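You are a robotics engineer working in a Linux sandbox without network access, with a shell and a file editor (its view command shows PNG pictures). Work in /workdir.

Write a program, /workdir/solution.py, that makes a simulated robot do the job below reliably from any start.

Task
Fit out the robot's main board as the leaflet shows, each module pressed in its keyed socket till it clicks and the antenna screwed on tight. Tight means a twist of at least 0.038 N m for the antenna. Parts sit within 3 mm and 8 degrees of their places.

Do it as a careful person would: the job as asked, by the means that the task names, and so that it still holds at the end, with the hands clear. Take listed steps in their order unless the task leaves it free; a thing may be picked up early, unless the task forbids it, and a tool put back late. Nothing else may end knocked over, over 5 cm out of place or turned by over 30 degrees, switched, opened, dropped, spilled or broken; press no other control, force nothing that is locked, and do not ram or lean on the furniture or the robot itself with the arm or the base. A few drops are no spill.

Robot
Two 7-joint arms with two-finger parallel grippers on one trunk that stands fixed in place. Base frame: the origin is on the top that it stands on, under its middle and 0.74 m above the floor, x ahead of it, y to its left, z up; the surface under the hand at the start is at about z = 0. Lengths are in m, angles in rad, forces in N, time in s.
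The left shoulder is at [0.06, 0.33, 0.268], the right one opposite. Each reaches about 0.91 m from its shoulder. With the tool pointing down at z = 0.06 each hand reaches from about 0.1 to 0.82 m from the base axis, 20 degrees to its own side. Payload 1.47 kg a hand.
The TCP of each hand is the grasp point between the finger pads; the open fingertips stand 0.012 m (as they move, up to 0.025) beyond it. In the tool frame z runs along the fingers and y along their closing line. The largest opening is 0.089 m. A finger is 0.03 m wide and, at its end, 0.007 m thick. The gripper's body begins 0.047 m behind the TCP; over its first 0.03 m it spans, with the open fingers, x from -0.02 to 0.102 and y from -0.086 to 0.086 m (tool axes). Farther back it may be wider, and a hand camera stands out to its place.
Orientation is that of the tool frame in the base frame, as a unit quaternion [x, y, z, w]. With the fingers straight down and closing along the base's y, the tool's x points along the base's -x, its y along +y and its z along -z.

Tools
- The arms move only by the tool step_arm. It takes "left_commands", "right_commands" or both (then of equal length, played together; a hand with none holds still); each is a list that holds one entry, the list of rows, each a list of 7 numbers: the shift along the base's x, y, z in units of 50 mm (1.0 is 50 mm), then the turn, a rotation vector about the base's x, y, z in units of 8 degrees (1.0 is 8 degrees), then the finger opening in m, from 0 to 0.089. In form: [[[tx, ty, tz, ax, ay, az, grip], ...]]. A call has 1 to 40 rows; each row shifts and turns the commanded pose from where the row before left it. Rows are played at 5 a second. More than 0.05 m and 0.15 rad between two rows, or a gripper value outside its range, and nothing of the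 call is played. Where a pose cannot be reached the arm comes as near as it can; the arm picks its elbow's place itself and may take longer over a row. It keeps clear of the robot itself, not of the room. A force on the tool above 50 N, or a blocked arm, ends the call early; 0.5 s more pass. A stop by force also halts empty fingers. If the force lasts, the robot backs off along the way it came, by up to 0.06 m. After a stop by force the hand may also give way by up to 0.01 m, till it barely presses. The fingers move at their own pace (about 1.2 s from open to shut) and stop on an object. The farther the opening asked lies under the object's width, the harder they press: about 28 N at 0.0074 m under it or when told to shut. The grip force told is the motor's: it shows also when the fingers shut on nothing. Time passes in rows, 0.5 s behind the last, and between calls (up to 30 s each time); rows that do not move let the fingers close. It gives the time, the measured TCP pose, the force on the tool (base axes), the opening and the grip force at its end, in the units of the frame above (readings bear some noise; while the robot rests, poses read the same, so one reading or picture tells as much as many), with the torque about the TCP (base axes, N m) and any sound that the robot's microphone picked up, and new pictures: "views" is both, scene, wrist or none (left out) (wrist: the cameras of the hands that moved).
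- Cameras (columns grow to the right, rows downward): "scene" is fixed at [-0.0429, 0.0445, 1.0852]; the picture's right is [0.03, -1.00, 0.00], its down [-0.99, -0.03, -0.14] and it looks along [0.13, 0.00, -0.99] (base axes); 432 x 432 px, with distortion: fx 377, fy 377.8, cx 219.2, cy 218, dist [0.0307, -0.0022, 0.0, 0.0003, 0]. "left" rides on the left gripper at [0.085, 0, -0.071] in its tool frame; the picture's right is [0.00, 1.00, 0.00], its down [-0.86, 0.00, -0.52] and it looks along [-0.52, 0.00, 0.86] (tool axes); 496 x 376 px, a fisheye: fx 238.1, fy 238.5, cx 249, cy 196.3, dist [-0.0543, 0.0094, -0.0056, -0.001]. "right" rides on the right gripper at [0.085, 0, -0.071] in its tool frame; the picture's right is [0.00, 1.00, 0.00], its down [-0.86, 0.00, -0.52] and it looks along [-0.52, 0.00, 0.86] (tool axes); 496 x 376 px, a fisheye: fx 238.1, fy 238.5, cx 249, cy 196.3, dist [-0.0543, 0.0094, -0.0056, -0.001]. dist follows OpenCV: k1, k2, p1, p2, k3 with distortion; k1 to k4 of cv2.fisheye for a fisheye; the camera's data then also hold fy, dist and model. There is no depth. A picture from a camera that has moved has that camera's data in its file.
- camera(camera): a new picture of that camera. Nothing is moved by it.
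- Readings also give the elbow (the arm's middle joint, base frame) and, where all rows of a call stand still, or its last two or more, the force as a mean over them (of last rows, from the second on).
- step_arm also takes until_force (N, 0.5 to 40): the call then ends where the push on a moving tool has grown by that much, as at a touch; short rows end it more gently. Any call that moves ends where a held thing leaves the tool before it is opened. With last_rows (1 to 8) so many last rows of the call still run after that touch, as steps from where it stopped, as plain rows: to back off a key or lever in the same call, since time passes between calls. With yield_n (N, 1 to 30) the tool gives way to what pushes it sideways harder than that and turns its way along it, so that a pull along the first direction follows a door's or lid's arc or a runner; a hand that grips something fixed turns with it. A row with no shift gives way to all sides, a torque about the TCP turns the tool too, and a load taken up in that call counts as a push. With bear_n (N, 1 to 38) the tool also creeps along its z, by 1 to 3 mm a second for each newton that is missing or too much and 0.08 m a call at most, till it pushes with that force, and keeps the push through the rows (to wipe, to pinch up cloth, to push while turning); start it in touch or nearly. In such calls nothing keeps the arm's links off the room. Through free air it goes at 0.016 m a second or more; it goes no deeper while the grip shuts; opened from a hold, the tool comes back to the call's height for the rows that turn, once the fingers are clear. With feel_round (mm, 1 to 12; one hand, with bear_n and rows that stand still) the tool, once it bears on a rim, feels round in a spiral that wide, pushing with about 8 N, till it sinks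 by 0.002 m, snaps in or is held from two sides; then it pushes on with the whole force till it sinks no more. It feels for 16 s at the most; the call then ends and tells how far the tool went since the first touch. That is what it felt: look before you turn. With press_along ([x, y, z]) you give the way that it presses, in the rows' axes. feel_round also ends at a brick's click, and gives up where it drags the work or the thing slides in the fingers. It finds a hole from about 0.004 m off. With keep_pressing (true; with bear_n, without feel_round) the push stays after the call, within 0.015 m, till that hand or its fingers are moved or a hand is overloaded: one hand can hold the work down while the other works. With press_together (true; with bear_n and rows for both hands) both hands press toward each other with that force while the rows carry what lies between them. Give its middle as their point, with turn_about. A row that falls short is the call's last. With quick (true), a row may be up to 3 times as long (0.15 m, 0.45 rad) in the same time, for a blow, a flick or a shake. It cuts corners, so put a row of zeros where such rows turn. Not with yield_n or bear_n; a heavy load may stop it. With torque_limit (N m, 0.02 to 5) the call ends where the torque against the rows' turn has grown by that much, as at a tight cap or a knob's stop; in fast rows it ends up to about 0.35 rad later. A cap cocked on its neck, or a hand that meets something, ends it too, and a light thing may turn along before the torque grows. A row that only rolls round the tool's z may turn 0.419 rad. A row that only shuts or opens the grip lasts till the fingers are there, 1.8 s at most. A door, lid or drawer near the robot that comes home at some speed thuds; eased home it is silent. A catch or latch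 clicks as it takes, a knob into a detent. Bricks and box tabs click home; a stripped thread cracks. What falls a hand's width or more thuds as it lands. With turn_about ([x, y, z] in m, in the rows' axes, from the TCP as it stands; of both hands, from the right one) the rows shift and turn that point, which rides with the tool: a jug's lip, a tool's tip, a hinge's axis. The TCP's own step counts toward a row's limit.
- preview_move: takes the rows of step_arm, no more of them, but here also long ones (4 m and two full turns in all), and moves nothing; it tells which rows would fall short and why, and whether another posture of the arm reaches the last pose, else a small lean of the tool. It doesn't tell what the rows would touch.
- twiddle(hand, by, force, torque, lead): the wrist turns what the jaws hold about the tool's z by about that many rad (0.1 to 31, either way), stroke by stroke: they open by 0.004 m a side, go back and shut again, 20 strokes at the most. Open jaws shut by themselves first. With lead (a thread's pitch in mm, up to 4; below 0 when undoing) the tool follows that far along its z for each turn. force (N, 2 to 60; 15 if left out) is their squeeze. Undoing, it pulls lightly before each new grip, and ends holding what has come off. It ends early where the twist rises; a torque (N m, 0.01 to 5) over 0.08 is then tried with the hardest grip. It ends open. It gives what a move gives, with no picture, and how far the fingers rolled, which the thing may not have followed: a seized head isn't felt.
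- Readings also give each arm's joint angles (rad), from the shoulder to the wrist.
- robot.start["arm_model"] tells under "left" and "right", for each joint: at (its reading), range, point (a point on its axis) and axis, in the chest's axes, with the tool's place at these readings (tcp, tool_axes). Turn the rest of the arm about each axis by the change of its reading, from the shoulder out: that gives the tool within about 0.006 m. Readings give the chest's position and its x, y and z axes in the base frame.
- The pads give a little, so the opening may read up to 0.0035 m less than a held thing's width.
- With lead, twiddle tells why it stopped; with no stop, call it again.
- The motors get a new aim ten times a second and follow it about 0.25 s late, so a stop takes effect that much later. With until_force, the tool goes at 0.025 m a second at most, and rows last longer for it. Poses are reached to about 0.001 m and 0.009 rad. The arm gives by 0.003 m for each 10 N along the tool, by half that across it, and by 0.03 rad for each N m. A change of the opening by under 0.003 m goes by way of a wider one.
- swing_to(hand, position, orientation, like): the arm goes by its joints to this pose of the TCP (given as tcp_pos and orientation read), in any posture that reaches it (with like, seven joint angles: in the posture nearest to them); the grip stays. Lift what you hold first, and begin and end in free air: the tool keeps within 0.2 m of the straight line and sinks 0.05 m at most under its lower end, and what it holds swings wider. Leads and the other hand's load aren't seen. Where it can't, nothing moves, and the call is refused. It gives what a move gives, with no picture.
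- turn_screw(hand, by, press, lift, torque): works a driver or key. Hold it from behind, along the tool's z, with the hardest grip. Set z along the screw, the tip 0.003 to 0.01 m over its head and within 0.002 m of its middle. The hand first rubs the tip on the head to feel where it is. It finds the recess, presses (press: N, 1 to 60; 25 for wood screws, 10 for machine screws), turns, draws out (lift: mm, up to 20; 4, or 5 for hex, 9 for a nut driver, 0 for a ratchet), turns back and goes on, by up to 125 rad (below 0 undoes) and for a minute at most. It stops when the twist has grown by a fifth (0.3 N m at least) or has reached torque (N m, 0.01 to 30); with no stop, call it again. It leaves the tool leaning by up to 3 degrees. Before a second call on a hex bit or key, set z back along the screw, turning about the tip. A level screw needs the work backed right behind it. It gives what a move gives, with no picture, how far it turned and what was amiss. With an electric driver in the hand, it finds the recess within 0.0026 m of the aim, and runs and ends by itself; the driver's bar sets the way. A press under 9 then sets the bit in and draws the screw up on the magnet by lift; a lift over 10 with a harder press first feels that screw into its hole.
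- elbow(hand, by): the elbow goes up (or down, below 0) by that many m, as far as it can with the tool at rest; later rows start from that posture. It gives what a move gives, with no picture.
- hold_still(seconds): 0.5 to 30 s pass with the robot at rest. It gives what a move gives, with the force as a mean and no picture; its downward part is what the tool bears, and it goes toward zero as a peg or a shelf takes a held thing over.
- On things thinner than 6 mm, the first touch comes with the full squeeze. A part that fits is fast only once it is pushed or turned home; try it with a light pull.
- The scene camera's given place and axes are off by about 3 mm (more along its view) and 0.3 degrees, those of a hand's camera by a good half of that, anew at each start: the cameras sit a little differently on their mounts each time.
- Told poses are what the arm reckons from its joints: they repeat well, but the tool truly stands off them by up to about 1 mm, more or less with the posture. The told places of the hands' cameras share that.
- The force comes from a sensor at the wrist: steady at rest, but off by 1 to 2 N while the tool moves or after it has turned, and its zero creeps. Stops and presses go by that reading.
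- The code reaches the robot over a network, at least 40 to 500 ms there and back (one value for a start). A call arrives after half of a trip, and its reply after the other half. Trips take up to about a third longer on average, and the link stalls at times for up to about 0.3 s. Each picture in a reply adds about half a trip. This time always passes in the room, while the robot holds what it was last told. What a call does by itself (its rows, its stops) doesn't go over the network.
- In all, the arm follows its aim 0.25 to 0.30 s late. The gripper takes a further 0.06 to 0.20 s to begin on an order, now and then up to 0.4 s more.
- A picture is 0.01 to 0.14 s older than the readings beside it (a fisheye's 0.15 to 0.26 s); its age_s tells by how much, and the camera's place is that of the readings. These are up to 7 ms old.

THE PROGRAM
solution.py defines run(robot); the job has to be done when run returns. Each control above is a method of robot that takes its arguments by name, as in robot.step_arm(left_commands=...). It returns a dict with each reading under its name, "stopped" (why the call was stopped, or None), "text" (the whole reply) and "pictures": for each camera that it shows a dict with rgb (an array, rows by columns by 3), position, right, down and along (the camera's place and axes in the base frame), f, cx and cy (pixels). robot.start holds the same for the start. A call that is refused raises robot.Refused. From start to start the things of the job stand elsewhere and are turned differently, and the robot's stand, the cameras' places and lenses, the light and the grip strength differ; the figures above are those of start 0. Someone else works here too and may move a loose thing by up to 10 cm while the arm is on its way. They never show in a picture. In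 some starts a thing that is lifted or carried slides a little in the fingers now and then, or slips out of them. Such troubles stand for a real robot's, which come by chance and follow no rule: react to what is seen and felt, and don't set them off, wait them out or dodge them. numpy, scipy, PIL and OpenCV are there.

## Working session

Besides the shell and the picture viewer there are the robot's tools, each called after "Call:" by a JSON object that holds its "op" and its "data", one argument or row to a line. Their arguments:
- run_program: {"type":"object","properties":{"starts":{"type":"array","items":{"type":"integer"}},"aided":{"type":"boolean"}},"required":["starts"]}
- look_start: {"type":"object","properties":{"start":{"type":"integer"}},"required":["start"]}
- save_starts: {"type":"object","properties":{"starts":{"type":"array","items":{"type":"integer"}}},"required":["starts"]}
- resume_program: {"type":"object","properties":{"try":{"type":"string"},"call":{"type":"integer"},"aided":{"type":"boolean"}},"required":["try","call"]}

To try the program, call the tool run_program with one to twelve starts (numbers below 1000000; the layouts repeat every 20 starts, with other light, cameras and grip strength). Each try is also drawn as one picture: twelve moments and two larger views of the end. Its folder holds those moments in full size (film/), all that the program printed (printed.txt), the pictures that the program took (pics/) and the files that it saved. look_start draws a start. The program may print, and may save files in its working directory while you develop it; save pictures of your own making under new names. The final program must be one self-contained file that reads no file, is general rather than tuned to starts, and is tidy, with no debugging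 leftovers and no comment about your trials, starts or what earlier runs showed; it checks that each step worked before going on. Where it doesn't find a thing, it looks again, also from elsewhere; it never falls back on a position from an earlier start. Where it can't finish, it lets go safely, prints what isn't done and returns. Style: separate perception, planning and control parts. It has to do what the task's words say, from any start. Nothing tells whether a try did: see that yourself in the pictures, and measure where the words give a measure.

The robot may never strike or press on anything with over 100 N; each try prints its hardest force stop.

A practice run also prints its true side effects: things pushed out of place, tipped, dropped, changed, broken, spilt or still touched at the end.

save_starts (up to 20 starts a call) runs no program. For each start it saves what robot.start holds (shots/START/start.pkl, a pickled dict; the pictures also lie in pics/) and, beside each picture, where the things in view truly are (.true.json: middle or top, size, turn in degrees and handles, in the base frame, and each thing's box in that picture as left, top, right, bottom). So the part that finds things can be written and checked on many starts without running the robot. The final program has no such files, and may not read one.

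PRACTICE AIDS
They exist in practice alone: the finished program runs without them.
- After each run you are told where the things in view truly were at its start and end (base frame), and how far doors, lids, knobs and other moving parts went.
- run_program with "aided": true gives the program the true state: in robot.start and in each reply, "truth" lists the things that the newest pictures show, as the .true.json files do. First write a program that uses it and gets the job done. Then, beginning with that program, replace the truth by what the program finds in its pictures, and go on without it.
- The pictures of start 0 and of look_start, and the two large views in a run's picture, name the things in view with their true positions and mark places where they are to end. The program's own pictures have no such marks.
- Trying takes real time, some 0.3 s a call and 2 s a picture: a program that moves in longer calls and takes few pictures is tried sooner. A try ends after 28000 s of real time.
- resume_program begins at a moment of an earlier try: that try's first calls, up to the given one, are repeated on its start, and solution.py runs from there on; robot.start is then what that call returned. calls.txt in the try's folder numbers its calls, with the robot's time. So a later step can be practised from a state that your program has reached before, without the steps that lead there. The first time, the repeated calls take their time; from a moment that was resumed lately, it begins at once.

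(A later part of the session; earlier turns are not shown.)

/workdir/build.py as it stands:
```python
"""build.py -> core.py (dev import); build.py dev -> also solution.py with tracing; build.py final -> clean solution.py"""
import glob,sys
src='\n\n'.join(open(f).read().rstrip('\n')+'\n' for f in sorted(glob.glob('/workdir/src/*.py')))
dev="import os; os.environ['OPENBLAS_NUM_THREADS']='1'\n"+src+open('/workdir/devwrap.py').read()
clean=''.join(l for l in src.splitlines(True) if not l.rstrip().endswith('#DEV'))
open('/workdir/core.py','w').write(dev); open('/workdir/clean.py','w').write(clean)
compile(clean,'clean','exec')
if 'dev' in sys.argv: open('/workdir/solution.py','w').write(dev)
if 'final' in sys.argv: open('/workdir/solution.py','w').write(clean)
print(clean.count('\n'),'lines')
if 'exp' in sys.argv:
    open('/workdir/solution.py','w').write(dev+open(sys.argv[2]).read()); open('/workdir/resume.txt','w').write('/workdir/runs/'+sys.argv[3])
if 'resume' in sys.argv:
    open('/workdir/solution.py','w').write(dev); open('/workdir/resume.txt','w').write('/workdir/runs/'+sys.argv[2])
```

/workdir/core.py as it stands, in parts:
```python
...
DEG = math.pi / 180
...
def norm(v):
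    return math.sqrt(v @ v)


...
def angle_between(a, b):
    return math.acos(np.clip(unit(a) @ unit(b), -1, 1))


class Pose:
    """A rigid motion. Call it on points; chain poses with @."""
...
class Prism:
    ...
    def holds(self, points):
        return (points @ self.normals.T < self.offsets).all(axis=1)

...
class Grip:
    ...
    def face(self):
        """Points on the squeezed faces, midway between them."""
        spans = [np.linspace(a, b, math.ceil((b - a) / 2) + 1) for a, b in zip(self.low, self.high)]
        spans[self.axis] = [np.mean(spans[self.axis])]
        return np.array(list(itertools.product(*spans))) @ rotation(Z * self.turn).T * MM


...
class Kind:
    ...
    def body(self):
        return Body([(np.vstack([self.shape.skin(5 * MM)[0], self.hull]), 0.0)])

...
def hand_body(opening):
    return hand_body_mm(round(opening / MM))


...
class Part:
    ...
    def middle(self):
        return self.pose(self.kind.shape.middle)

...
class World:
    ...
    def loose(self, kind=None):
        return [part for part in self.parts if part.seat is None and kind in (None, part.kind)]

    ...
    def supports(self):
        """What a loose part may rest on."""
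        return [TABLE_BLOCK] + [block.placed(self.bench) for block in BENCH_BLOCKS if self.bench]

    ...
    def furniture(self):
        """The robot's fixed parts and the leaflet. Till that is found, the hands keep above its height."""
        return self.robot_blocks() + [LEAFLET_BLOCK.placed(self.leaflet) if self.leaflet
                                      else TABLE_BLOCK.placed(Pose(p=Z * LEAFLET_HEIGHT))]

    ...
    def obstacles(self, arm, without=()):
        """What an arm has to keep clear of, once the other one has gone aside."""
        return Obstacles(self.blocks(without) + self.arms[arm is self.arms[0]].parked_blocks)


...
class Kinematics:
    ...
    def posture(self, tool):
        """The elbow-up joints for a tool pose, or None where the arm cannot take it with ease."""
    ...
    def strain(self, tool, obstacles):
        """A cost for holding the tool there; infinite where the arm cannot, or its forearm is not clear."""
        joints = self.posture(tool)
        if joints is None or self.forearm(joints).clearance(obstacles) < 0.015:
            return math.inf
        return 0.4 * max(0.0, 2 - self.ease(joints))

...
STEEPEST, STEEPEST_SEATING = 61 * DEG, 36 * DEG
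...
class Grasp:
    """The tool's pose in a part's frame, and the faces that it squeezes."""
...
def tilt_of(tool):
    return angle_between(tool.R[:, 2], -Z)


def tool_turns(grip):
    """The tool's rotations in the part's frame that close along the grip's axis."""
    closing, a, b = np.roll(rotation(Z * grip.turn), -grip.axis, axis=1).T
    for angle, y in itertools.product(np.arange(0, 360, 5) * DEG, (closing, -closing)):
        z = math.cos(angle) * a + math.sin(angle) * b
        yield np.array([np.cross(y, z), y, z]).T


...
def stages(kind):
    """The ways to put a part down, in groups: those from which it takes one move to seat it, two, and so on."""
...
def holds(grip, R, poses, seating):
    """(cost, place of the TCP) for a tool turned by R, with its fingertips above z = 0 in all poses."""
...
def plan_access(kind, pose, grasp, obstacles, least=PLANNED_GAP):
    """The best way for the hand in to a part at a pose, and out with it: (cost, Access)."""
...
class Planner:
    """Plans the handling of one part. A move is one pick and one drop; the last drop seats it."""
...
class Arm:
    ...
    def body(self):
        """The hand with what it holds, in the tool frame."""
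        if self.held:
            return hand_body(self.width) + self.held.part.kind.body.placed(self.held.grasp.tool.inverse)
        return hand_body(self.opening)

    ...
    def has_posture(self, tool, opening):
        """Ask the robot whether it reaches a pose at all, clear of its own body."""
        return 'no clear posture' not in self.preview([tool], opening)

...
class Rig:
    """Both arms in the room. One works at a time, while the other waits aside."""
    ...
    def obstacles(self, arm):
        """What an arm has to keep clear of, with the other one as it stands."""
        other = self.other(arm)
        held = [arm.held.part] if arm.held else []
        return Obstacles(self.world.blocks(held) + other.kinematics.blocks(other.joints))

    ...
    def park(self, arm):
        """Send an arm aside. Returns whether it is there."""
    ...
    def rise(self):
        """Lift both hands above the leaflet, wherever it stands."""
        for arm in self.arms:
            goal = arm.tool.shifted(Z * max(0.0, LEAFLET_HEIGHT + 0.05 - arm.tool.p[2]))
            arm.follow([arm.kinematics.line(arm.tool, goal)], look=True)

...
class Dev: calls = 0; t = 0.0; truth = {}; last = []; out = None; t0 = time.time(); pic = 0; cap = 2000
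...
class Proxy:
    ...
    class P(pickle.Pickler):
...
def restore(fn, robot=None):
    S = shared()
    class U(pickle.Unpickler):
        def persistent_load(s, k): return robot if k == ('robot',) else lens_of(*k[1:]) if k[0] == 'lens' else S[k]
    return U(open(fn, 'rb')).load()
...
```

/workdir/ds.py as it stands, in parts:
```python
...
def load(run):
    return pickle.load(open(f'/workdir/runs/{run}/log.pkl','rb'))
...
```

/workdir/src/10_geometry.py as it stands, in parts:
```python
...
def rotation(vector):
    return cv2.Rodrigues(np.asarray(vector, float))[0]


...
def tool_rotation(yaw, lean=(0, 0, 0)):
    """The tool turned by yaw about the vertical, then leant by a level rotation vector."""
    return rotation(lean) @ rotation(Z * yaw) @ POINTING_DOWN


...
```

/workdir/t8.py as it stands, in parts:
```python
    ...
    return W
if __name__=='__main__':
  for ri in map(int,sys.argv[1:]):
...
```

```bash
cd /workdir; for s in 10 13 16; do echo == $s; grep -v '   \. ' runs/033_start$s/trace.txt | grep -E 'ROUND|SETBACK|PICK|DROP' | cut -c1-170 | tail -n 40 | awk '{k=$3" "$4; if (k!=p || $3!="ROUND") print; p=k}' | head -24; ls runs/033_start$s/ck_* | tr '\n' ' ' | sed 's/runs.033_start[0-9]*.ck_//g; s/.pkl//g'; echo; done
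```

```text
== 10
 116  317.8 DROP fuse seat None tilt 5 part tilt 90 [ 0.44  -0.514  0.004]
 121  330.3 ROUND fuse real 460 cpu 65
 125  336.9 PICK fuse right moves 3 axis 0 tilt 55 opening 0.043 tcp [ 0.4402 -0.518   0.028 ]
 130  350.3 ROUND fuse real 480 cpu 67
 130  350.3 DROP fuse seat None tilt 35 part tilt 180 [ 0.44   -0.5     0.0281]
 135  365.2 ROUND fuse real 495 cpu 68
 139  374.0 PICK fuse right moves 2 axis 1 tilt 45 opening 0.022 tcp [ 0.4185 -0.5018  0.0316]
 144  390.9 ROUND fuse real 516 cpu 69
 144  390.9 DROP fuse seat None tilt 45 part tilt 90 [ 0.44   -0.4859  0.0145]
 149  405.5 ROUND fuse real 529 cpu 70
 156  415.2 PICK fuse right moves 1 axis 1 tilt 60 opening 0.022 tcp [ 0.4402 -0.5253  0.0286]
 161  430.7 ROUND fuse real 548 cpu 71
 161  430.7 DROP fuse seat 0 tilt 30 part tilt 0 [ 0.2198 -0.0136  0.027 ]
 167  453.1 ROUND fuse real 568 cpu 72
 174  466.9 SETBACK there is no way to take hold of the fuse
 174  466.9 ROUND fuse real 636 cpu 100
 181  508.8 SETBACK there is no way to take hold of the fuse
 181  508.8 ROUND fuse real 716 cpu 128
 185  543.4 SETBACK there is no way to take hold of the fuse
 185  543.4 ROUND fuse real 791 cpu 156
 189  578.3 SETBACK there is no way to take hold of the fuse
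 189  578.3 ROUND fuse real 862 cpu 182
 193  612.4 SETBACK there is no way to take hold of the fuse
 193  612.4 ROUND fuse real 937 cpu 211
0000 0019 0042 0051 0057 0066 0072 0083 0089 0102 0107 0111 0116 0121 0125 0130 0135 0139 0144 0149 0156 0161 0167 0174 0181 0185 0189 0193 0197 0201 0205 
== 13
 156  386.9 PICK fuse right moves 1 axis 1 tilt 0 opening 0.022 tcp [0.4077 0.2212 0.0368]
 161  400.2 ROUND fuse real 509 cpu 63
 161  400.2 DROP fuse seat 1 tilt 0 part tilt 0 [ 0.218  -0.1008  0.028 ]
 163  403.4 SETBACK the fuse has slipped out of the fingers
 163  403.4 ROUND fuse real 513 cpu 63
 173  419.5 PICK fuse right moves 1 axis 1 tilt 0 opening 0.022 tcp [0.4575 0.2005 0.0366]
 178  432.4 ROUND fuse real 543 cpu 66
 178  432.4 DROP fuse seat 1 tilt 0 part tilt 0 [ 0.218  -0.1008  0.028 ]
 184  450.2 ROUND capacitor real 558 cpu 67
 193  468.2 PICK capacitor right moves 1 axis 0 tilt 0 opening 0.0366 tcp [ 0.2807 -0.4578  0.0495]
 198  481.5 ROUND capacitor real 585 cpu 70
 198  481.5 DROP capacitor seat 0 tilt 1 part tilt 0 [ 0.3421 -0.0772  0.0279]
 204  497.0 ROUND capacitor real 600 cpu 70
 281  529.3 PICK antenna right moves 2 axis 0 tilt 11 opening 0.027 tcp [ 0.2508 -0.3978  0.0413]
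 286  553.0 ROUND capacitor real 709 cpu 87
 286  553.0 DROP antenna seat None tilt 10 part tilt 0 [ 0.34 -0.54 -0.  ]
 291  566.3 ROUND capacitor real 724 cpu 88
 368  587.3 SETBACK there is no way to take hold of the capacitor
 368  587.3 ROUND capacitor real 802 cpu 100
 454  626.1 SETBACK there is no way to take hold of the capacitor
 454  626.1 ROUND capacitor real 897 cpu 114
 536  661.5 SETBACK there is no way to take hold of the capacitor
 536  661.5 ROUND capacitor real 990 cpu 129
 618  701.3 SETBACK there is no way to take hold of the capacitor
0000 0021 0045 0054 0060 0067 0071 0076 0082 0088 0102 0107 0114 0119 0126 0134 0138 0143 0149 0161 0163 0169 0178 0184 0189 0193 0198 0204 0286 0291 0295 0368 0383 0454 0463 0536 0545 0618 0633 0706 0721 0794 0803 
== 16
 100  246.0 DROP gyro module seat 0 tilt 0 part tilt 0 [ 0.2323 -0.2501  0.0274]
 107  268.0 ROUND processor board real 388 cpu 64
 114  282.7 PICK processor board right moves 2 axis 0 tilt 0 opening 0.06 tcp [ 0.0377 -0.5889  0.0295]
 119  296.3 ROUND processor board real 414 cpu 66
 119  296.3 DROP processor board seat None tilt 0 part tilt 0 [ 0.4   0.12 -0.  ]
 125  315.3 ROUND processor board real 433 cpu 67
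 132  326.5 PICK processor board left moves 1 axis 0 tilt 0 opening 0.06 tcp [0.3998 0.1204 0.0331]
 140  349.0 ROUND processor board real 461 cpu 69
 140  349.0 DROP processor board seat 0 tilt 0 part tilt 0 [ 0.2323 -0.2501  0.0274]
 149  368.1 ROUND relay real 482 cpu 71
 156  383.5 PICK relay right moves 2 axis 1 tilt 45 opening 0.032 tcp [ 0.1065 -0.4929  0.0321]
 161  403.1 ROUND relay real 515 cpu 74
 161  403.1 DROP relay seat None tilt 45 part tilt 0 [ 0.4   0.12 -0.  ]
 161  403.1 DROP relay seat None tilt 45 part tilt 0 [ 0.4   0.12 -0.  ]
 161  403.1 DROP relay seat None tilt 45 part tilt 0 [ 0.4   0.12 -0.  ]
 161  403.1 DROP relay seat None tilt 45 part tilt 0 [ 0.4   0.12 -0.  ]
 167  446.7 ROUND relay real 569 cpu 94
 174  457.9 PICK relay left moves 1 axis 0 tilt 25 opening 0.036 tcp [0.4106 0.1213 0.0392]
 182  482.1 ROUND relay real 596 cpu 97
 182  482.1 DROP relay seat 0 tilt 25 part tilt 0 [ 0.1703 -0.2861  0.0274]
 191  507.3 ROUND fuse real 621 cpu 98
 195  515.6 PICK fuse left moves 1 axis 1 tilt 15 opening 0.022 tcp [ 0.3249 -0.1385  0.0394]
 200  546.3 ROUND fuse real 690 cpu 115
 200  546.3 DROP fuse seat 0 tilt 15 part tilt 0 [ 0.1683 -0.2141  0.0274]
0000 0015 0085 0100 0107 0119 0125 0132 0140 0149 0161 0167 0174 0182 0191 0200 0207 0262 0357 0371 0466 0481 0563 
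```

```bash
cd /workdir; python3 build.py; cat > t19.py <<'E'
from core import *
import sys
def draw(W,fn,extra=()):
    S=900; img=np.full((int(1.0*S),int(1.6*S),3),255,np.uint8)
    def px(p): return np.int32(np.c_[(0.8-p[:,1])*S,(0.8-p[:,0])*S])
    def blk(b,c):
        pts=b.pose(np.array(list(itertools.product((-1,1),repeat=3)))*b.half)
        if b.rounding and abs(b.half[0]-b.rounding)<1e-4:
            a=np.linspace(0,6.28,24); pts=b.pose(np.vstack([np.c_[np.cos(a)*b.rounding,np.sin(a)*b.rounding,np.full(24,z)] for z in (-b.half[2],b.half[2])]))
        cv2.polylines(img,[cv2.convexHull(px(pts))],True,c,1,cv2.LINE_AA)
    for b in W.supports()[1:]: blk(b,(120,160,120))
    for b in W.furniture(): blk(b,(0,0,0))
    for b in W.hazards: blk(b,(0,0,255))
    cv2.polylines(img,[cv2.convexHull(px(W.table.corners))],True,(200,200,200),1)
    for p in W.parts:
        for b in p.blocks: blk(b,(255,0,0) if p.seat is None else (0,160,0))
        if p.seat is None: cv2.putText(img,'%s %.0f'%(p.kind.name[:4],angle_between(p.pose.R[:,2],Z)/DEG),tuple(px(p.middle[None])[0]+(16,0)),0,0.45,(0,0,200),1)
    cv2.imwrite(fn,img); return img
if __name__=='__main__':
    ims=[]
    for a in sys.argv[1:]:
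        job,_,T=restore('runs/'+a); W=job.world; ims.append(draw(W,'v/a.png'))
        for p in W.loose(job.step): print(a,p.kind.name,p.middle,'z axis',p.pose.R[:,2],'x axis',p.pose.R[:,0],p.doubt)
    if len(ims)>1: cv2.imwrite('v/a.png',cv2.resize(np.vstack([np.hstack(ims[:2]),np.hstack(ims[2:4])]),None,fx=.66,fy=.66,interpolation=cv2.INTER_AREA))
E
python3 t19.py 033_start10/ck_0181.pkl 033_start13/ck_0383.pkl 033_start16/ck_0371.pkl 030_start2/$(ls runs/030_start2 | grep ck_ | tail -3 | head -1)
```

```text
2669 lines
033_start10/ck_0181.pkl fuse [0.2535 0.34   0.003 ] z axis [ 0.295  -0.9555  0.    ] x axis [ 0.9555  0.295  -0.    ] 0.0005
033_start13/ck_0383.pkl capacitor [ 0.1529 -0.3593  0.0126] z axis [-0.9895  0.1326 -0.0574] x axis [ 0.1342  0.6954 -0.7059] 0.0005
033_start16/ck_0371.pkl fuse [-0.0401 -0.1242  0.014 ] z axis [-0.  0.  1.] x axis [-0.8861  0.4634 -0.    ] 0.0005
030_start2/ck_0483.pkl capacitor [ 0.0267 -0.2479  0.0234] z axis [-0.  0.  1.] x axis [ 0.8981 -0.4399  0.    ] 0.0005
```

View /workdir/v/a.png

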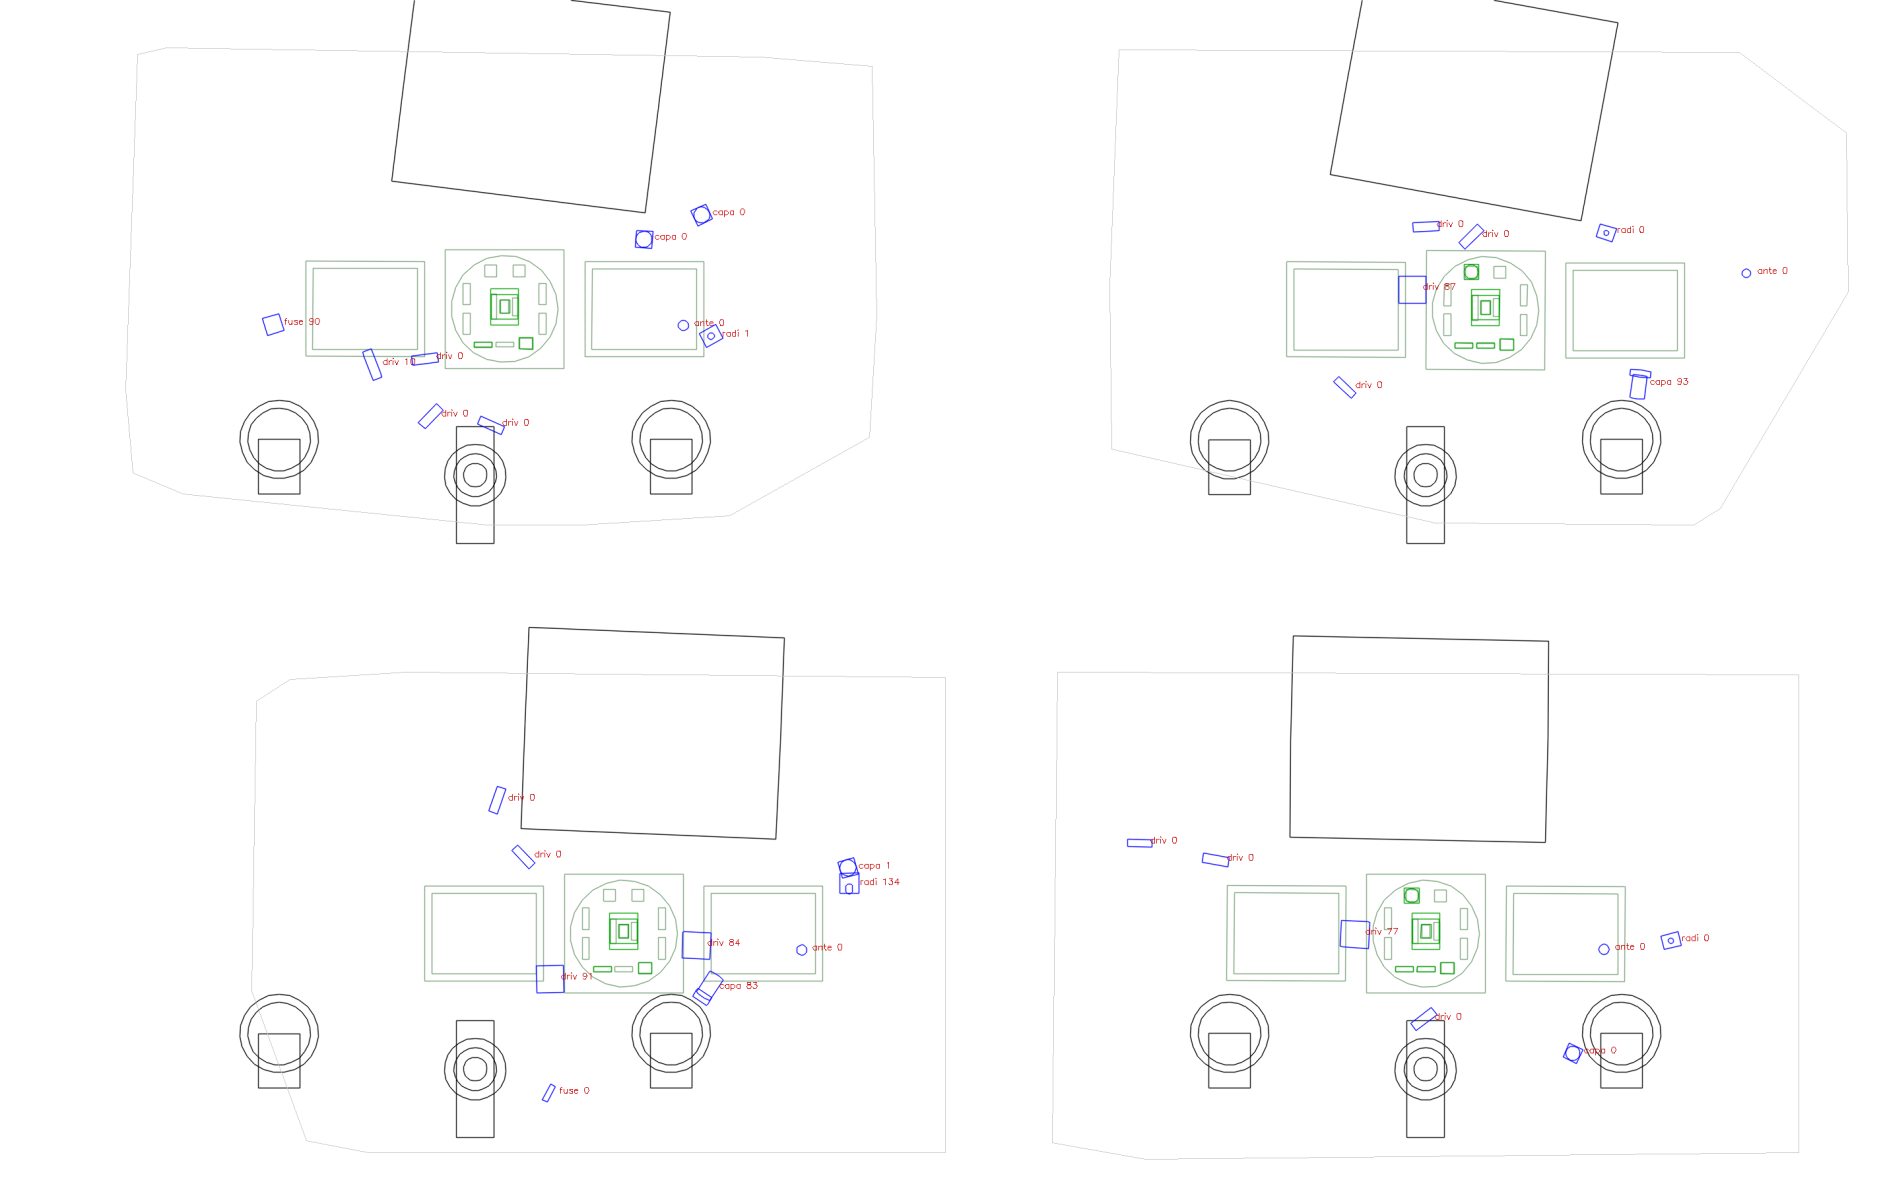

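```bash
cd /workdir; cat > t20.py <<'E'
from core import *
import sys,collections
job,_,T=restore('runs/'+sys.argv[1]); W=job.world; part=W.loose(job.step)[0]; P=Planner(W,part); pose=part.pose
print(part.kind.name,part.middle,[len(g) for g in stages(part.kind)], 'lowest',pose(part.kind.hull)[:,2].min())
for ai,arm in enumerate(W.arms):
  for gi,grip in enumerate(part.kind.grips):
    out=[]
    for R in tool_turns(grip):
        middle=pose@Pose(R,grip.face.mean(axis=0)-0.025*R[:,2]); t=tilt_of(middle)
        if t>STEEPEST: continue
        j=arm.posture(middle); s=arm.strain(middle,P.obstacles[arm])
        if j is None: continue
        if s==math.inf: out.append('%.0f:F'%(t/DEG)); continue
        H=sorted(holds(grip,R,(pose,),False),key=lambda h:h[0])
        ok=next((i for i,(c,p) in enumerate(H[:60]) if plan_access(part.kind,pose,Grasp(Pose(R,p),grip),P.obstacles[arm])[1]),-1)
        out.append('%.0f/%.0f:%d/%d'%(t/DEG,math.atan2(-middle.R[1,2],-middle.R[0,2])/DEG,ok,len(H)))
    if out: print('LR'[ai],gi,' '.join(out))
E
python3 t20.py 033_start10/ck_0181.pkl; python3 t20.py 033_start16/ck_0371.pkl; python3 t20.py 033_start13/ck_0383.pkl
```

```text
fuse [0.2535 0.34   0.003 ] [2, 1, 2] lowest -0.0009935775905855941
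L 1 60/107:-1/7 55/107:-1/8 50/107:-1/7 45/107:0/7 40/107:0/7 40/107:0/7 35:F 35:F 15:F 15:F 20:F 20:F 25/-73:0/9 25/-73:0/9 30/-73:0/10 30/-73:0/10 35/-73:0/8 35/-73:0/8 40/-73:0/7 45/-73:-1/7 50/-73:-1/7 55/-73:-1/8 60/-73:-1/7
R 1 5:F 5:F 0:F 0:F 5:F 5:F 10/-73:0/18 10/-73:0/18 15/-73:0/15 15/-73:0/15 20/-73:0/12 20/-73:0/12 25/-73:0/9 25/-73:0/9 30/-73:0/10 30/-73:0/10 35/-73:0/8 35/-73:0/8 40/-73:0/7 40/-73:0/7 45/-73:0/7 45/-73:-1/7 50/-73:0/7 50/-73:-1/7 55/-73:0/8 55/-73:-1/8 60/-73:0/7 60/-73:-1/7
fuse [-0.0401 -0.1242  0.014 ] [2, 1, 2] lowest -2.060494404569999e-05
L 0 60:F 60:F 55:F 55:F 50:F 50:F 45:F 45:F 40:F 40:F 35:F 35:F 30:F 30:F 25:F 25:F 20:F 20:F 15:F 15:F 10:F 10:F 5:F 5:F 0:F 0:F 5:F 5:F 10:F 10:F 15:F 15:F 20:F 20:F 25:F 25:F 30:F 30:F 35/152:-1/257 35/152:-1/257 40/152:-1/241 40/152:-1/241 45/152:-1/228 45/152:-1/228 50/152:-1/216 50/152:-1/216 55/152:-1/205 55/152:-1/205 60/152:-1/195 60/152:-1/195
L 1 55:F 50:F 45:F 40:F 35:F 30:F 25:F 20:F 15:F 10:F 5:F 0:F 5:F 5:F 10:F 10:F 40:F 40:F 45:F 45:F 50:F 55:F 60:F
R 0 0:F 0:F 5/152:0/329 5/152:0/329 10/152:0/320 10/152:0/320 15/152:0/310 15/152:0/310 20/152:0/298 20/152:0/298 25/152:0/288 30/152:11/273 35/152:-1/257 40/152:-1/241 45/152:-1/228 50/152:-1/216 55/152:-1/205 60/152:-1/195
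R 1 50:F 45:F 45:F 0:F 0:F 5:F 5:F 10/62:0/256 10/62:-1/256 15/62:-1/257 15/62:-1/257 20/62:-1/243 20/62:-1/243 25:F 25:F 30:F 30:F 35:F 35:F 40:F 45:F 50:F 55:F 60:F
capacitor [ 0.1529 -0.3593  0.0126] [1, 6, 1] lowest 5.105283356478946e-06
L 0 45:F 45:F 45:F 45:F 46:F 46:F 47:F 48/51:-1/0 50/45:-1/0 52/39:-1/0 55/34:-1/0 57/29:-1/0 60/24:-1/0 60:F 57:F 57:F 54:F 54:F 52:F 52:F 50:F 50:F
L 1 60:F 60:F 60:F 60:F 60/73:-1/0 60/73:-1/0 60/67:-1/0 60/67:-1/0 61/61:-1/0 61/61:-1/0 61:F 61:F
L 9 12:F 12:F 7:F 7:F 2:F 2:F 3:F 3:F 8:F 8:F 13:F 13:F 18:F 18:F 23:F 23:F 28:F 28:F 33:F 33:F 38:F 38:F 43:F 43:F 48:F 48:F 53:F 53:F 58:F 58:F
L 10 39/11:0/38 39/11:0/38 35/14:0/36 35/14:1/36 30:F 30:F 26:F 26:F 22:F 22:F 19:F 19:F 16:F 16:F 15:F 15:F 15:F 15:F 17:F 17:F 20:F 20:F 24:F 24:F 28:F 28:F 32:F 32:F 36:F 36:F 41:F 41:F 45:F 45:F 50:F 50:F 55:F 55:F 60:F 60:F
L 11 53/16:-1/0 53/16:-1/0 49/20:-1/0 49/20:-1/0 46/25:-1/0 46/25:-1/0 42/30:-1/0 42/30:-1/0 39/36:-1/0 39/36:-1/0 36:F 36:F 34:F 34:F 32:F 32:F 31:F 31:F 30:F 30:F 38:F 38:F 41:F 41:F 44:F 44:F 48:F 48:F 51:F 55:F 59:F
R 0 45:F 45:F 46:F 46:F 47/58:-1/0 47/58:-1/0 48/51:-1/0 48/51:-1/0 50/45:-1/0 50/45:-1/0 52/39:-1/0 52/39:-1/0 55/34:-1/0 55/34:-1/0 57/29:-1/0 57/29:-1/0 60/24:-1/0 60/24:-1/0
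R 1 60/84:-1/0 60/84:-1/0 60/78:-1/0 60/78:-1/0 60/73:-1/0 60/73:-1/0 60/67:-1/0 60/67:-1/0 61/61:-1/0 61/61:-1/0 61/90:-1/0 61/90:-1/0
R 5 61/-77:-1/0 61/-77:-1/0 60/-82:-1/0 60/-82:-1/0 60/-88:-1/0 60/-88:-1/0 60/-94:-1/0 60/-94:-1/0 60/-100:-1/0 60/-100:-1/0 61/-105:-1/0 61/-105:-1/0
R 6 60/-39:-1/0 60/-39:-1/0 57/-44:-1/0 57/-44:-1/0 55/-49:-1/0 55/-49:-1/0 52/-55:-1/0 52/-55:-1/0 50/-60:-1/0 50/-60:-1/0 48/-67:-1/0 48/-67:-1/0 47/-73:-1/0 47/-73:-1/0 46/-80:-1/0 46/-80:-1/0 45/-87:-1/0 45/-87:-1/0 45/-94:-1/0 45/-94:-1/0 45:F 45:F 46:F 46:F 47:F 47:F 48:F 48:F 50:F 50:F 52:F 52:F 54:F 54:F 57:F 57:F 60:F 60:F
R 7 57/-28:-1/0 57/-28:-1/0 53/-31:-1/0 53/-31:-1/0 49/-35:-1/0 49/-35:-1/0 46/-40:-1/0 46/-40:-1/0 42/-45:-1/0 42/-45:-1/0 39/-51:-1/0 39/-51:-1/0 36/-58:-1/0 36/-58:-1/0 34:F 34:F
R 8 58/-16:-1/32 58/-16:1/32 53/-18:-1/30 53/-18:0/30 48/-20:-1/34 48/-20:1/34 44/-23:0/35 44/-23:0/35 39/-26:0/38 39/-26:0/38 35/-30:0/36 35/-30:0/36 30:F 30:F
R 9 57/-8:-1/76 52/-8:-1/78 47/-8:-1/83 42/-8:26/88 37/-8:0/97 32:F
R 10 58/1:-1/32 53/3:-1/30 53/3:0/30 48/5:-1/34 48/5:1/34 44/8:0/35 44/8:0/35 39/11:0/38 39/11:0/38 35/14:0/36 35/14:1/36 30:F 30:F
R 11 57/12:-1/0 57/12:-1/0 53/16:-1/0 53/16:-1/0 49/20:-1/0 49/20:-1/0 46/25:-1/0 46/25:-1/0 42/30:-1/0 42/30:-1/0 39/36:-1/0 39/36:-1/0 36:F 36:F
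```

```bash
cd /workdir; awk '$1>=384 && $1<=454' runs/033_start13/trace.txt | grep preview | cut -c1-420 | awk '{ $1="";$2=""; print }' | sed 's/[0-9.]\+/#/g' | sort | uniq -c | sort -rn | head; awk '$1>=384 && $1<=392' runs/033_start13/trace.txt | cut -c1-500; ls e*.py; cat e2.py | head -50; python3 -c "
import numpy as np; a=np.load('probe.npy'); print(a.shape); print(a[:3])"
```

```text
     15   # preview_move r # [#] w None [right hand would fall short: row # (row #: the arm would meet the robot's body; short by # m and # rad; no clear posture reaches the last pose from here; it does with the tool turned by [#, -#, -#] rad about th]
     11   # preview_move r # [#] w None [right hand would fall short: row # (row #: the arm would meet the robot's body; short by # m and # rad; no clear posture reaches the last pose from here)]
      8   # preview_move r # [#] w None [right hand would fall short: row # (row #: the arm would meet the robot's body; short by # m and # rad; no clear posture reaches the last pose from here; it does with the tool turned by [#, #, -#] rad about the ]
      4   # preview_move l # [#] w None [left hand would fall short: row # (row #: the arm would meet the robot's body; short by # m and # rad; no clear posture reaches the last pose from here)]
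      4   # preview_move l # [#] w None [left hand would fall short: row # (row #: the arm would meet the robot's body; short by # m and # rad; another posture of the arm reaches the last pose)]
      3   # preview_move r # [#] w None [right hand would fall short: row # (row #: the arm would meet the robot's body; short by # m and # rad; no clear posture reaches the last pose from here; it does with the tool turned by [#, -#, -#] rad about the ]
      2   # preview_move r # [#] w None [right hand would fall short: row # (row #: the arm would meet the robot's body; short by # m and # rad; no clear posture reaches the last pose from here; it does with the tool turned by [-#, #, #] rad about the ]
      2   # preview_move r # [#] w None [right hand would fall short: row # (row #: the arm would meet the robot's body; short by # m and # rad; no clear posture reaches the last pose from here; it does with the tool turned by [#, -#, -#] rad about the]
      2   # preview_move r # [#] w None [right hand would fall short: row # (row #: the arm would meet the robot's body; short by # m and # rad; another posture of the arm reaches the last pose)]
      1   # preview_move r # [#] w None [right hand would fall short: row # (row #: the arm would meet the robot's body; short by # m and # rad; no clear posture reaches the last pose from here; it does with the tool turned by [-#, -#, -#] rad about th]
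 385  609.1    . preview_move r 1  [0] w None  [right hand would fall short: row 1 (row 1: the arm would meet the robot's body; short by 0.014 m and 0.297 rad; no clear posture reaches the last pose from here; it does with the tool turned by [0.244, -0.401, -0.227] rad about th]
 387  609.1    . preview_move r 1  [0] w None  [right hand would fall short: row 1 (row 1: the arm would meet the robot's body; short by 0.008 m and 0.192 rad; no clear posture reaches the last pose from here; it does with the tool turned by [0.192, -0.017, -0.175] rad about th]
 389  609.1    . preview_move r 1  [0] w None  [right hand would fall short: row 1 (row 1: the arm would meet the robot's body; short by 0.011 m and 0.244 rad; no clear posture reaches the last pose from here; it does with the tool turned by [0.122, -0.209, -0.105] rad about th]
 391  609.1    . preview_move r 1  [0] w None  [right hand would fall short: row 1 (row 1: the arm would meet the robot's body; short by 0.008 m and 0.192 rad; no clear posture reaches the last pose from here; it does with the tool turned by [0.192, -0.017, -0.175] rad about th]
 392  609.1    . preview_move r 1  [0] w None  [right hand would fall short: row 1 (row 1: the arm would meet the robot's body; short by 0.015 m and 0.297 rad; no clear posture reaches the last pose from here; it does with the tool turned by [0.14, -0.175, -0.14] rad about the ]
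e0.py
e1.py
e2.py
e3.py
ed.py

def plain_run(robot):
    job = Job(robot); W = job.world; H = job.handler
    part = min(W.loose(FUSE), key=lambda p: -p.middle[0])
    methods = [1.5, 0.6, 0.2, 1.5, 0.6, 0.2, 1.5, 0.6, 0.2]
    for i, method in enumerate(methods):
        job.scout.examine(part)
        P = job.planner(part)
        if part.pose.R[2, 2] > 0.9:
            K = job.rig.at_hand.kinematics; grip = FUSE.grips[1]; goal = FUSE.resting(-Z, 0, 0, 0); opts = []
            for R, K in itertools.product(tool_turns(grip), W.arms):
                if abs(math.acos(-R[2, 2]) - 45 * DEG) < 11 * DEG:
                    c, pick = P.best_hold(part.pose, 2, K, grip, R, goal)
                    if pick: opts.append((c - 5 * tilt_of(pick.access.tool), pick))
            picks = [p for c, p in sorted(opts, key=lambda o: o[0])]
        else:
            picks = P.plans((2, 3))
        if not any(H.pick(part, p) for p in picks): print('no pick'); return
        arm = job.holder
        drop = next(d for m in (2, 3) for d in job.planner(part).drops(arm.kinematics, arm.held.grasp, m) if H.bring(arm, d))
        h = H.lower(arm, drop.pose, 2 * MM, 3 * MM, 2.0)
        trace('touch', method, h / MM, truth_of(arm))
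        if method == 'lift': arm.step([[0, 0, 0.008, 0, 0, 0, 0]] + arm.rest(1))
        arm.step(arm.rest(3), look=True); trace('rest', truth_of(arm), compare(FUSE, part.pose))
        w = arm.width; arm.opening = w - method * MM; arm.step(arm.rest(4), look=True); trace('eased', arm.width, arm.reply[arm.name + '_grip_force'], truth_of(arm), compare(FUSE, part.pose))
        arm.held = None; arm.opening = drop.access.opening; arm.step(arm.rest(3), look=True); trace('open', truth_of(arm), compare(FUSE, part.pose))
        arm.slide(drop.access.way_out, look=True)
        part.pose, part.doubt = drop.pose, 2 * MM
        print(method, 'tool tilt %.0f' % (tilt_of(drop.access.tool) / DEG), 'h %.1f' % (h / MM), compare(FUSE, part.pose))
(900, 16)
[[ 0.00000000e+00  0.00000000e+00  1.54892932e+02  5.75180786e+01
   4.65834053e+01  1.17984199e+02  3.00000000e+02  3.00000000e+02
   2.32300926e+02  2.43156221e+00 -2.28804830e-01  0.00000000e+00
   2.81012415e+00 -3.67657523e-01  7.84000986e-01  6.50079797e-01]
 [ 0.00000000e+00  1.00000000e+00  5.94635189e+01  5.27163813e+01
   1.64463565e+02  2.54098749e+02  3.00000000e+02  3.00000000e+02
   2.23145723e+02  2.85317625e-01 -2.94980755e-01  0.00000000e+00
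   2.83330199e+00  3.24266586e-01  1.22646557e+00 -1.69549457e+00]
 [ 0.00000000e+00  1.00000000e+00  3.00000000e+02  1.63865304e+02
   2.44773379e+02  6.51016798e+01  3.51727595e+01  4.66686797e+01
   5.94920186e+02  1.31137274e+00  9.07620046e-01  0.00000000e+00
   1.21983651e+00  1.18539921e-01  8.42953095e-01 -2.60222528e+00]]
```

```bash
cd /workdir; cat > e4.py <<'E'

def plain_run(robot):
    rig = Rig(robot); rig.rise()
    for arm in rig.arms: rig.park(arm)
    L, R = rig.arms; foot = R.kinematics.foot; out = []
    Dev.out = open('/dev/null', 'w')
    def pose(az, r, z, tilt, rel, roll):
        d = rotation(Z * (az + rel) * DEG)
        Rm = d @ rotation(Y * tilt * DEG) @ tool_rotation(roll * DEG)
        return Pose(Rm, foot + rotation(Z * az * DEG) @ X * r + Z * z)
    combos = [(R, 0, z, t, 0, roll, w) for z in (0.025, 0.06) for t in (35, 45, 55) for roll in (180, 90, 20) for w in (0.03,)]
    combos += [(R, 0, 0.025, 45, rel, roll, 0.03) for rel in (-30, 30, -55) for roll in (160, 90, 20)]
    combos += [(R, 0, 0.025, 45, 0, roll, w) for roll in (160, 90, 20) for w in (0.005, 0.06)]
    combos += [(R, az, 0.025, 45, 0, 20, 0.03) for az in (-45, 45, 110)]
    combos += [(L, 45, z, t, rel, roll, 0.03) for z in (0.025,) for t in (20, 30, 40, 55) for rel in (0, 35) for roll in (160, 90, 20)]
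    combos += [(L, 110, 0.05, t, rel, roll, 0.03) for t in (30, 45) for rel in (-45, -70) for roll in (160, 20)]
    for arm, az, z, t, rel, roll, w in combos:
        lo, hi = 0.07, 0.2
        if not arm.has_posture(pose(az, hi, z, t, rel, roll), w): print(arm.name[0], az, z, t, rel, roll, w, 'never'); continue
        for _ in range(6):
            m = (lo + hi) / 2
            if arm.has_posture(pose(az, m, z, t, rel, roll), w): hi = m
            else: lo = m
        p = pose(az, hi, z, t, rel, roll); out.append((arm.name, az, z, t, rel, roll, w, hi, p.R, p.p - foot))
    pickle.dump(out, open('/workdir/probe2.pkl', 'wb'))
E
grep -n "def tool_rotation" -A8 src/10_geometry.py; grep -n "class Body" -A50 src/10_geometry.py; python3 build.py exp e4.py x
```

```text
94:def tool_rotation(yaw, lean=(0, 0, 0)):
95-    """The tool turned by yaw about the vertical, then leant by a level rotation vector."""
96-    return rotation(lean) @ rotation(Z * yaw) @ POINTING_DOWN
97-
98-
99-def yaw_and_lean(R):
100-    lean = swing(-Z, R[:, 2])
101-    return Pose(rotation(-lean) @ R @ POINTING_DOWN).yaw, lean
102-
144:class Body:
145-    """A moving body in collision checks: groups of small spheres, each (centres, radius)."""
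146-
147-    def __init__(self, groups):
148-        self.groups = [(np.reshape(points, (-1, 3)), radius) for points, radius in groups]
149-        self.middles = np.array([points.mean(axis=0) for points, _ in self.groups])
150-        self.reaches = np.array([np.linalg.norm(points - middle, axis=1).max() + radius
151-                                 for (points, radius), middle in zip(self.groups, self.middles)])
152-
153-    @staticmethod
154-    def box(low, high, spacing, radius=0.0):
155-        """Spheres on the surface of a box given in mm."""
156-        low, high = np.array(low, float) + radius, np.array(high, float) - radius
157-        axes = [np.linspace(a, b, math.ceil(abs(b - a) / spacing) + 1) for a, b in zip(low, high)]
158-        points = np.array(list(itertools.product(*axes)))
159-        outer = (np.isclose(points, low) | np.isclose(points, high)).any(axis=1)
160-        return Body([(points[outer] * MM, radius * MM)])
161-
162-    def __add__(self, other):
163-        return Body(self.groups + other.groups)
164-
165-    def placed(self, pose):
166-        return Body([(pose(points), radius) for points, radius in self.groups])
167-
168-    def clearance(self, obstacles, pose=Pose(), enough=0.05, hopeless=-np.inf):
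169-        """The smallest gap to any obstacle, capped at `enough`. Gives up once it is under `hopeless`."""
170-        bounds = obstacles.distances(pose(self.middles)) - self.reaches
171-        gap = enough
172-        for group in np.argsort(bounds.min(axis=0)):
173-            near = np.flatnonzero(bounds[:, group] < gap)
174-            if not len(near) or gap < hopeless:
175-                break
176-            points, radius = self.groups[group]
177-            gap = min(gap, float(obstacles.distances(pose(points), near).min()) - radius)
178-        return gap
179-
180-    def clears(self, obstacles, pose, gap):
181-        return self.clearance(obstacles, pose, gap, gap) >= gap
2669 lines
```

Call:
{"op": "run_program", "data": {
  "starts": [13],
  "aided": true
}}

```text
start 13: the program ran to its end; ended at 80 s after 470 calls; force stops 0; side effects: none; picture: runs/034_start13/film.png
truly, at the start (base frame, m): gyro module middle [0.404, 0.054, 0.008], turned -106.0 degrees; processor board middle [0.476, -0.358, 0.013], turned 2.0 degrees; fuse middle [0.074, 0.11, 0.014], turned -1.0 degrees; fuse middle [0.408, 0.221, 0.014], turned 26.0 degrees; relay middle [0.097, -0.422, 0.014], turned 65.0 degrees; capacitor middle [0.28, -0.459, 0.023], turned -31.0 degrees; capacitor middle [0.153, -0.361, 0.012], turned 81.0 degrees; driver card middle [0.148, 0.136, 0.021], turned -43.0 degrees; driver card middle [0.42, 0.001, 0.021], turned 3.0 degrees; driver card middle [0.403, -0.076, 0.021], turned 44.0 degrees; driver card middle [0.313, 0.025, 0.008], turned 90.0 degrees; radio module middle [0.408, -0.305, 0.013], turned 163.0 degrees; antenna middle [0.252, -0.399, 0.038], turned -90.0 degrees; leaflet middle [0.574,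 -0.069, 0.133], turned -100.0 degrees
truly, at the end (base frame, m): gyro module middle [0.404, 0.054, 0.008], turned -106.0 degrees; processor board middle [0.476, -0.358, 0.013], turned 2.0 degrees; fuse middle [0.074, 0.11, 0.014], turned -1.0 degrees; fuse middle [0.408, 0.221, 0.014], turned 26.0 degrees; relay middle [0.097, -0.422, 0.014], turned 65.0 degrees; capacitor middle [0.28, -0.459, 0.023], turned -31.0 degrees; capacitor middle [0.153, -0.361, 0.012], turned 81.0 degrees; driver card middle [0.148, 0.136, 0.021], turned -43.0 degrees; driver card middle [0.42, 0.001, 0.021], turned 3.0 degrees; driver card middle [0.403, -0.076, 0.021], turned 44.0 degrees; driver card middle [0.313, 0.025, 0.008], turned 90.0 degrees; radio module middle [0.408, -0.305, 0.013], turned 163.0 degrees; antenna middle [0.252, -0.399, 0.038], turned -90.0 degrees
r 110 0.025 45 0 20 0.03 never
l 110 0.05 45 -45 20 0.03 never
l 110 0.05 45 -70 160 0.03 never
sim 18 real 453 cpu 3 calls 470
```

```bash
cd /workdir; cat > t21.py <<'E'
from core import *
D=pickle.load(open('probe2.pkl','rb'))
for name,az,z,t,rel,roll,w,r,R,p in D:
    P=Pose(R,p); body=hand_body(w); res=[]
    for gi,(pts,rad) in enumerate(body.groups):
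        q=P(pts); d=np.linalg.norm(q[:,:2],axis=1)-rad; i=d.argmin(); res.append((d[i],gi,q[i,2]))
    d,gi,zz=min(res)
    c=[np.linalg.norm(P(np.array([0,0,-b/1000]))[:2])*1000 for b in (0,50,100,150,200)]
    print(name[0],az,z,'t',t,'rel',rel,'roll',roll,'w',w,'r %.0f'%(r*1000),'nearest %.0f g%d z %.0f'%(d*1000,gi,zz*1000),'axis',' '.join('%.0f'%x for x in c))
E
python3 t21.py
```

```text
r 0 0.025 t 35 rel 0 roll 180 w 0.03 r 82 nearest 58 g0 z 13 axis 82 111 140 168 197
r 0 0.025 t 35 rel 0 roll 90 w 0.03 r 135 nearest 103 g0 z 17 axis 135 164 192 221 250
r 0 0.025 t 35 rel 0 roll 20 w 0.03 r 111 nearest 70 g15 z 134 axis 111 139 168 197 225
r 0 0.025 t 45 rel 0 roll 180 w 0.03 r 82 nearest 56 g0 z 18 axis 82 118 153 188 224
r 0 0.025 t 45 rel 0 roll 90 w 0.03 r 129 nearest 96 g0 z 23 axis 129 164 200 235 270
r 0 0.025 t 45 rel 0 roll 20 w 0.03 r 103 nearest 71 g0 z 23 axis 103 138 173 209 244
r 0 0.025 t 55 rel 0 roll 180 w 0.03 r 84 nearest 57 g0 z 23 axis 84 125 166 207 248
r 0 0.025 t 55 rel 0 roll 90 w 0.03 r 125 nearest 92 g0 z 29 axis 125 166 207 248 289
r 0 0.025 t 55 rel 0 roll 20 w 0.03 r 100 nearest 70 g0 z 29 axis 100 141 182 223 264
r 0 0.06 t 35 rel 0 roll 180 w 0.03 r 88 nearest 64 g0 z 48 axis 88 117 146 174 203
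r 0 0.06 t 35 rel 0 roll 90 w 0.03 r 133 nearest 101 g0 z 52 axis 133 162 190 219 248
r 0 0.06 t 35 rel 0 roll 20 w 0.03 r 105 nearest 64 g15 z 169 axis 105 133 162 191 219
r 0 0.06 t 45 rel 0 roll 180 w 0.03 r 88 nearest 62 g0 z 53 axis 88 124 159 194 230
r 0 0.06 t 45 rel 0 roll 90 w 0.03 r 129 nearest 96 g0 z 58 axis 129 164 200 235 270
r 0 0.06 t 45 rel 0 roll 20 w 0.03 r 103 nearest 71 g0 z 58 axis 103 138 173 209 244
r 0 0.06 t 55 rel 0 roll 180 w 0.03 r 86 nearest 59 g0 z 58 axis 86 127 168 209 250
r 0 0.06 t 55 rel 0 roll 90 w 0.03 r 113 nearest 80 g0 z 64 axis 113 154 195 236 276
r 0 0.06 t 55 rel 0 roll 20 w 0.03 r 100 nearest 70 g0 z 64 axis 100 141 182 223 264
r 0 0.025 t 45 rel -30 roll 160 w 0.03 r 129 nearest 93 g0 z 23 axis 129 161 193 227 261
r 0 0.025 t 45 rel -30 roll 90 w 0.03 r 131 nearest 95 g0 z 23 axis 131 163 195 229 263
r 0 0.025 t 45 rel -30 roll 20 w 0.03 r 103 nearest 67 g15 z 137 axis 103 134 168 201 236
r 0 0.025 t 45 rel 30 roll 160 w 0.03 r 84 nearest 53 g6 z 12 axis 84 116 150 184 218
r 0 0.025 t 45 rel 30 roll 90 w 0.03 r 129 nearest 93 g0 z 23 axis 129 161 193 227 261
r 0 0.025 t 45 rel 30 roll 20 w 0.03 r 129 nearest 93 g0 z 23 axis 129 161 193 227 261
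r 0 0.025 t 45 rel -55 roll 160 w 0.03 r 139 nearest 103 g5 z 74 axis 139 162 189 218 249
r 0 0.025 t 45 rel -55 roll 90 w 0.03 r 117 nearest 87 g0 z 23 axis 117 140 168 198 229
r 0 0.025 t 45 rel -55 roll 20 w 0.03 r 117 nearest 68 g15 z 135 axis 117 140 168 198 229
r 0 0.025 t 45 rel 0 roll 160 w 0.005 r 103 nearest 73 g0 z 20 axis 103 138 173 209 244
r 0 0.025 t 45 rel 0 roll 160 w 0.06 r 103 nearest 74 g0 z 27 axis 103 138 173 209 244
r 0 0.025 t 45 rel 0 roll 90 w 0.005 r 129 nearest 105 g0 z 14 axis 129 164 200 235 270
r 0 0.025 t 45 rel 0 roll 90 w 0.06 r 129 nearest 88 g0 z 36 axis 129 164 200 235 270
r 0 0.025 t 45 rel 0 roll 20 w 0.005 r 103 nearest 73 g0 z 20 axis 103 138 173 209 244
r 0 0.025 t 45 rel 0 roll 20 w 0.06 r 103 nearest 74 g0 z 27 axis 103 138 173 209 244
r -45 0.025 t 45 rel 0 roll 20 w 0.03 r 103 nearest 71 g0 z 23 axis 102 138 173 209 244
r 45 0.025 t 45 rel 0 roll 20 w 0.03 r 88 nearest 58 g0 z 23 axis 88 124 159 194 230
l 45 0.025 t 20 rel 0 roll 160 w 0.03 r 103 nearest 75 g14 z 126 axis 102 120 137 154 171
l 45 0.025 t 20 rel 0 roll 90 w 0.03 r 133 nearest 85 g5 z 86 axis 133 150 167 184 201
l 45 0.025 t 20 rel 0 roll 20 w 0.03 r 135 nearest 65 g15 z 138 axis 135 152 169 186 203
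l 45 0.025 t 20 rel 35 roll 160 w 0.03 r 92 nearest 61 g14 z 122 axis 92 107 122 138 153
l 45 0.025 t 20 rel 35 roll 90 w 0.03 r 129 nearest 87 g5 z 86 axis 129 143 158 173 189
l 45 0.025 t 20 rel 35 roll 20 w 0.03 r 121 nearest 80 g12 z 89 axis 121 135 150 165 181
l 45 0.025 t 30 rel 0 roll 160 w 0.03 r 103 nearest 73 g0 z 14 axis 102 127 152 177 202
l 45 0.025 t 30 rel 0 roll 90 w 0.03 r 131 nearest 94 g5 z 93 axis 131 156 181 206 231
l 45 0.025 t 30 rel 0 roll 20 w 0.03 r 115 nearest 65 g15 z 131 axis 115 140 165 190 215
l 45 0.025 t 30 rel 35 roll 160 w 0.03 r 76 nearest 48 g6 z 7 axis 76 98 121 144 168
l 45 0.025 t 30 rel 35 roll 90 w 0.03 r 127 nearest 93 g0 z 15 axis 127 148 170 193 217
l 45 0.025 t 30 rel 35 roll 20 w 0.03 r 123 nearest 89 g0 z 14 axis 123 144 166 189 213
l 45 0.025 t 40 rel 0 roll 160 w 0.03 r 105 nearest 74 g0 z 20 axis 105 137 169 201 233
l 45 0.025 t 40 rel 0 roll 90 w 0.03 r 125 nearest 92 g0 z 20 axis 125 157 189 221 253
l 45 0.025 t 40 rel 0 roll 20 w 0.03 r 96 nearest 65 g15 z 137 axis 96 129 161 193 225
l 45 0.025 t 40 rel 35 roll 160 w 0.03 r 72 nearest 41 g6 z 10 axis 72 100 130 161 192
l 45 0.025 t 40 rel 35 roll 90 w 0.03 r 125 nearest 90 g0 z 20 axis 125 152 181 211 242
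l 45 0.025 t 40 rel 35 roll 20 w 0.03 r 123 nearest 87 g0 z 20 axis 123 150 179 209 240
l 45 0.025 t 55 rel 0 roll 160 w 0.03 r 100 nearest 70 g0 z 29 axis 100 141 182 223 264
l 45 0.025 t 55 rel 0 roll 90 w 0.03 r 117 nearest 84 g0 z 29 axis 117 158 199 240 281
l 45 0.025 t 55 rel 0 roll 20 w 0.03 r 84 nearest 54 g0 z 28 axis 84 125 166 207 248
l 45 0.025 t 55 rel 35 roll 160 w 0.03 r 72 nearest 38 g6 z 16 axis 72 108 147 187 227
l 45 0.025 t 55 rel 35 roll 90 w 0.03 r 119 nearest 83 g0 z 29 axis 119 154 192 230 270
l 45 0.025 t 55 rel 35 roll 20 w 0.03 r 119 nearest 83 g0 z 29 axis 119 154 192 230 270
l 110 0.05 t 30 rel -45 roll 160 w 0.03 r 125 nearest 88 g5 z 100 axis 125 144 164 186 208
l 110 0.05 t 30 rel -45 roll 20 w 0.03 r 131 nearest 62 g15 z 170 axis 131 150 170 191 214
l 110 0.05 t 30 rel -70 roll 160 w 0.03 r 133 nearest 77 g5 z 100 axis 133 143 157 174 192
l 110 0.05 t 30 rel -70 roll 20 w 0.03 r 127 nearest 68 g15 z 170 axis 127 137 151 168 186
l 110 0.05 t 45 rel -45 roll 160 w 0.03 r 121 nearest 87 g0 z 48 axis 121 148 178 210 242
l 110 0.05 t 45 rel -70 roll 20 w 0.03 r 119 nearest 67 g15 z 177 axis 119 135 158 184 214
```

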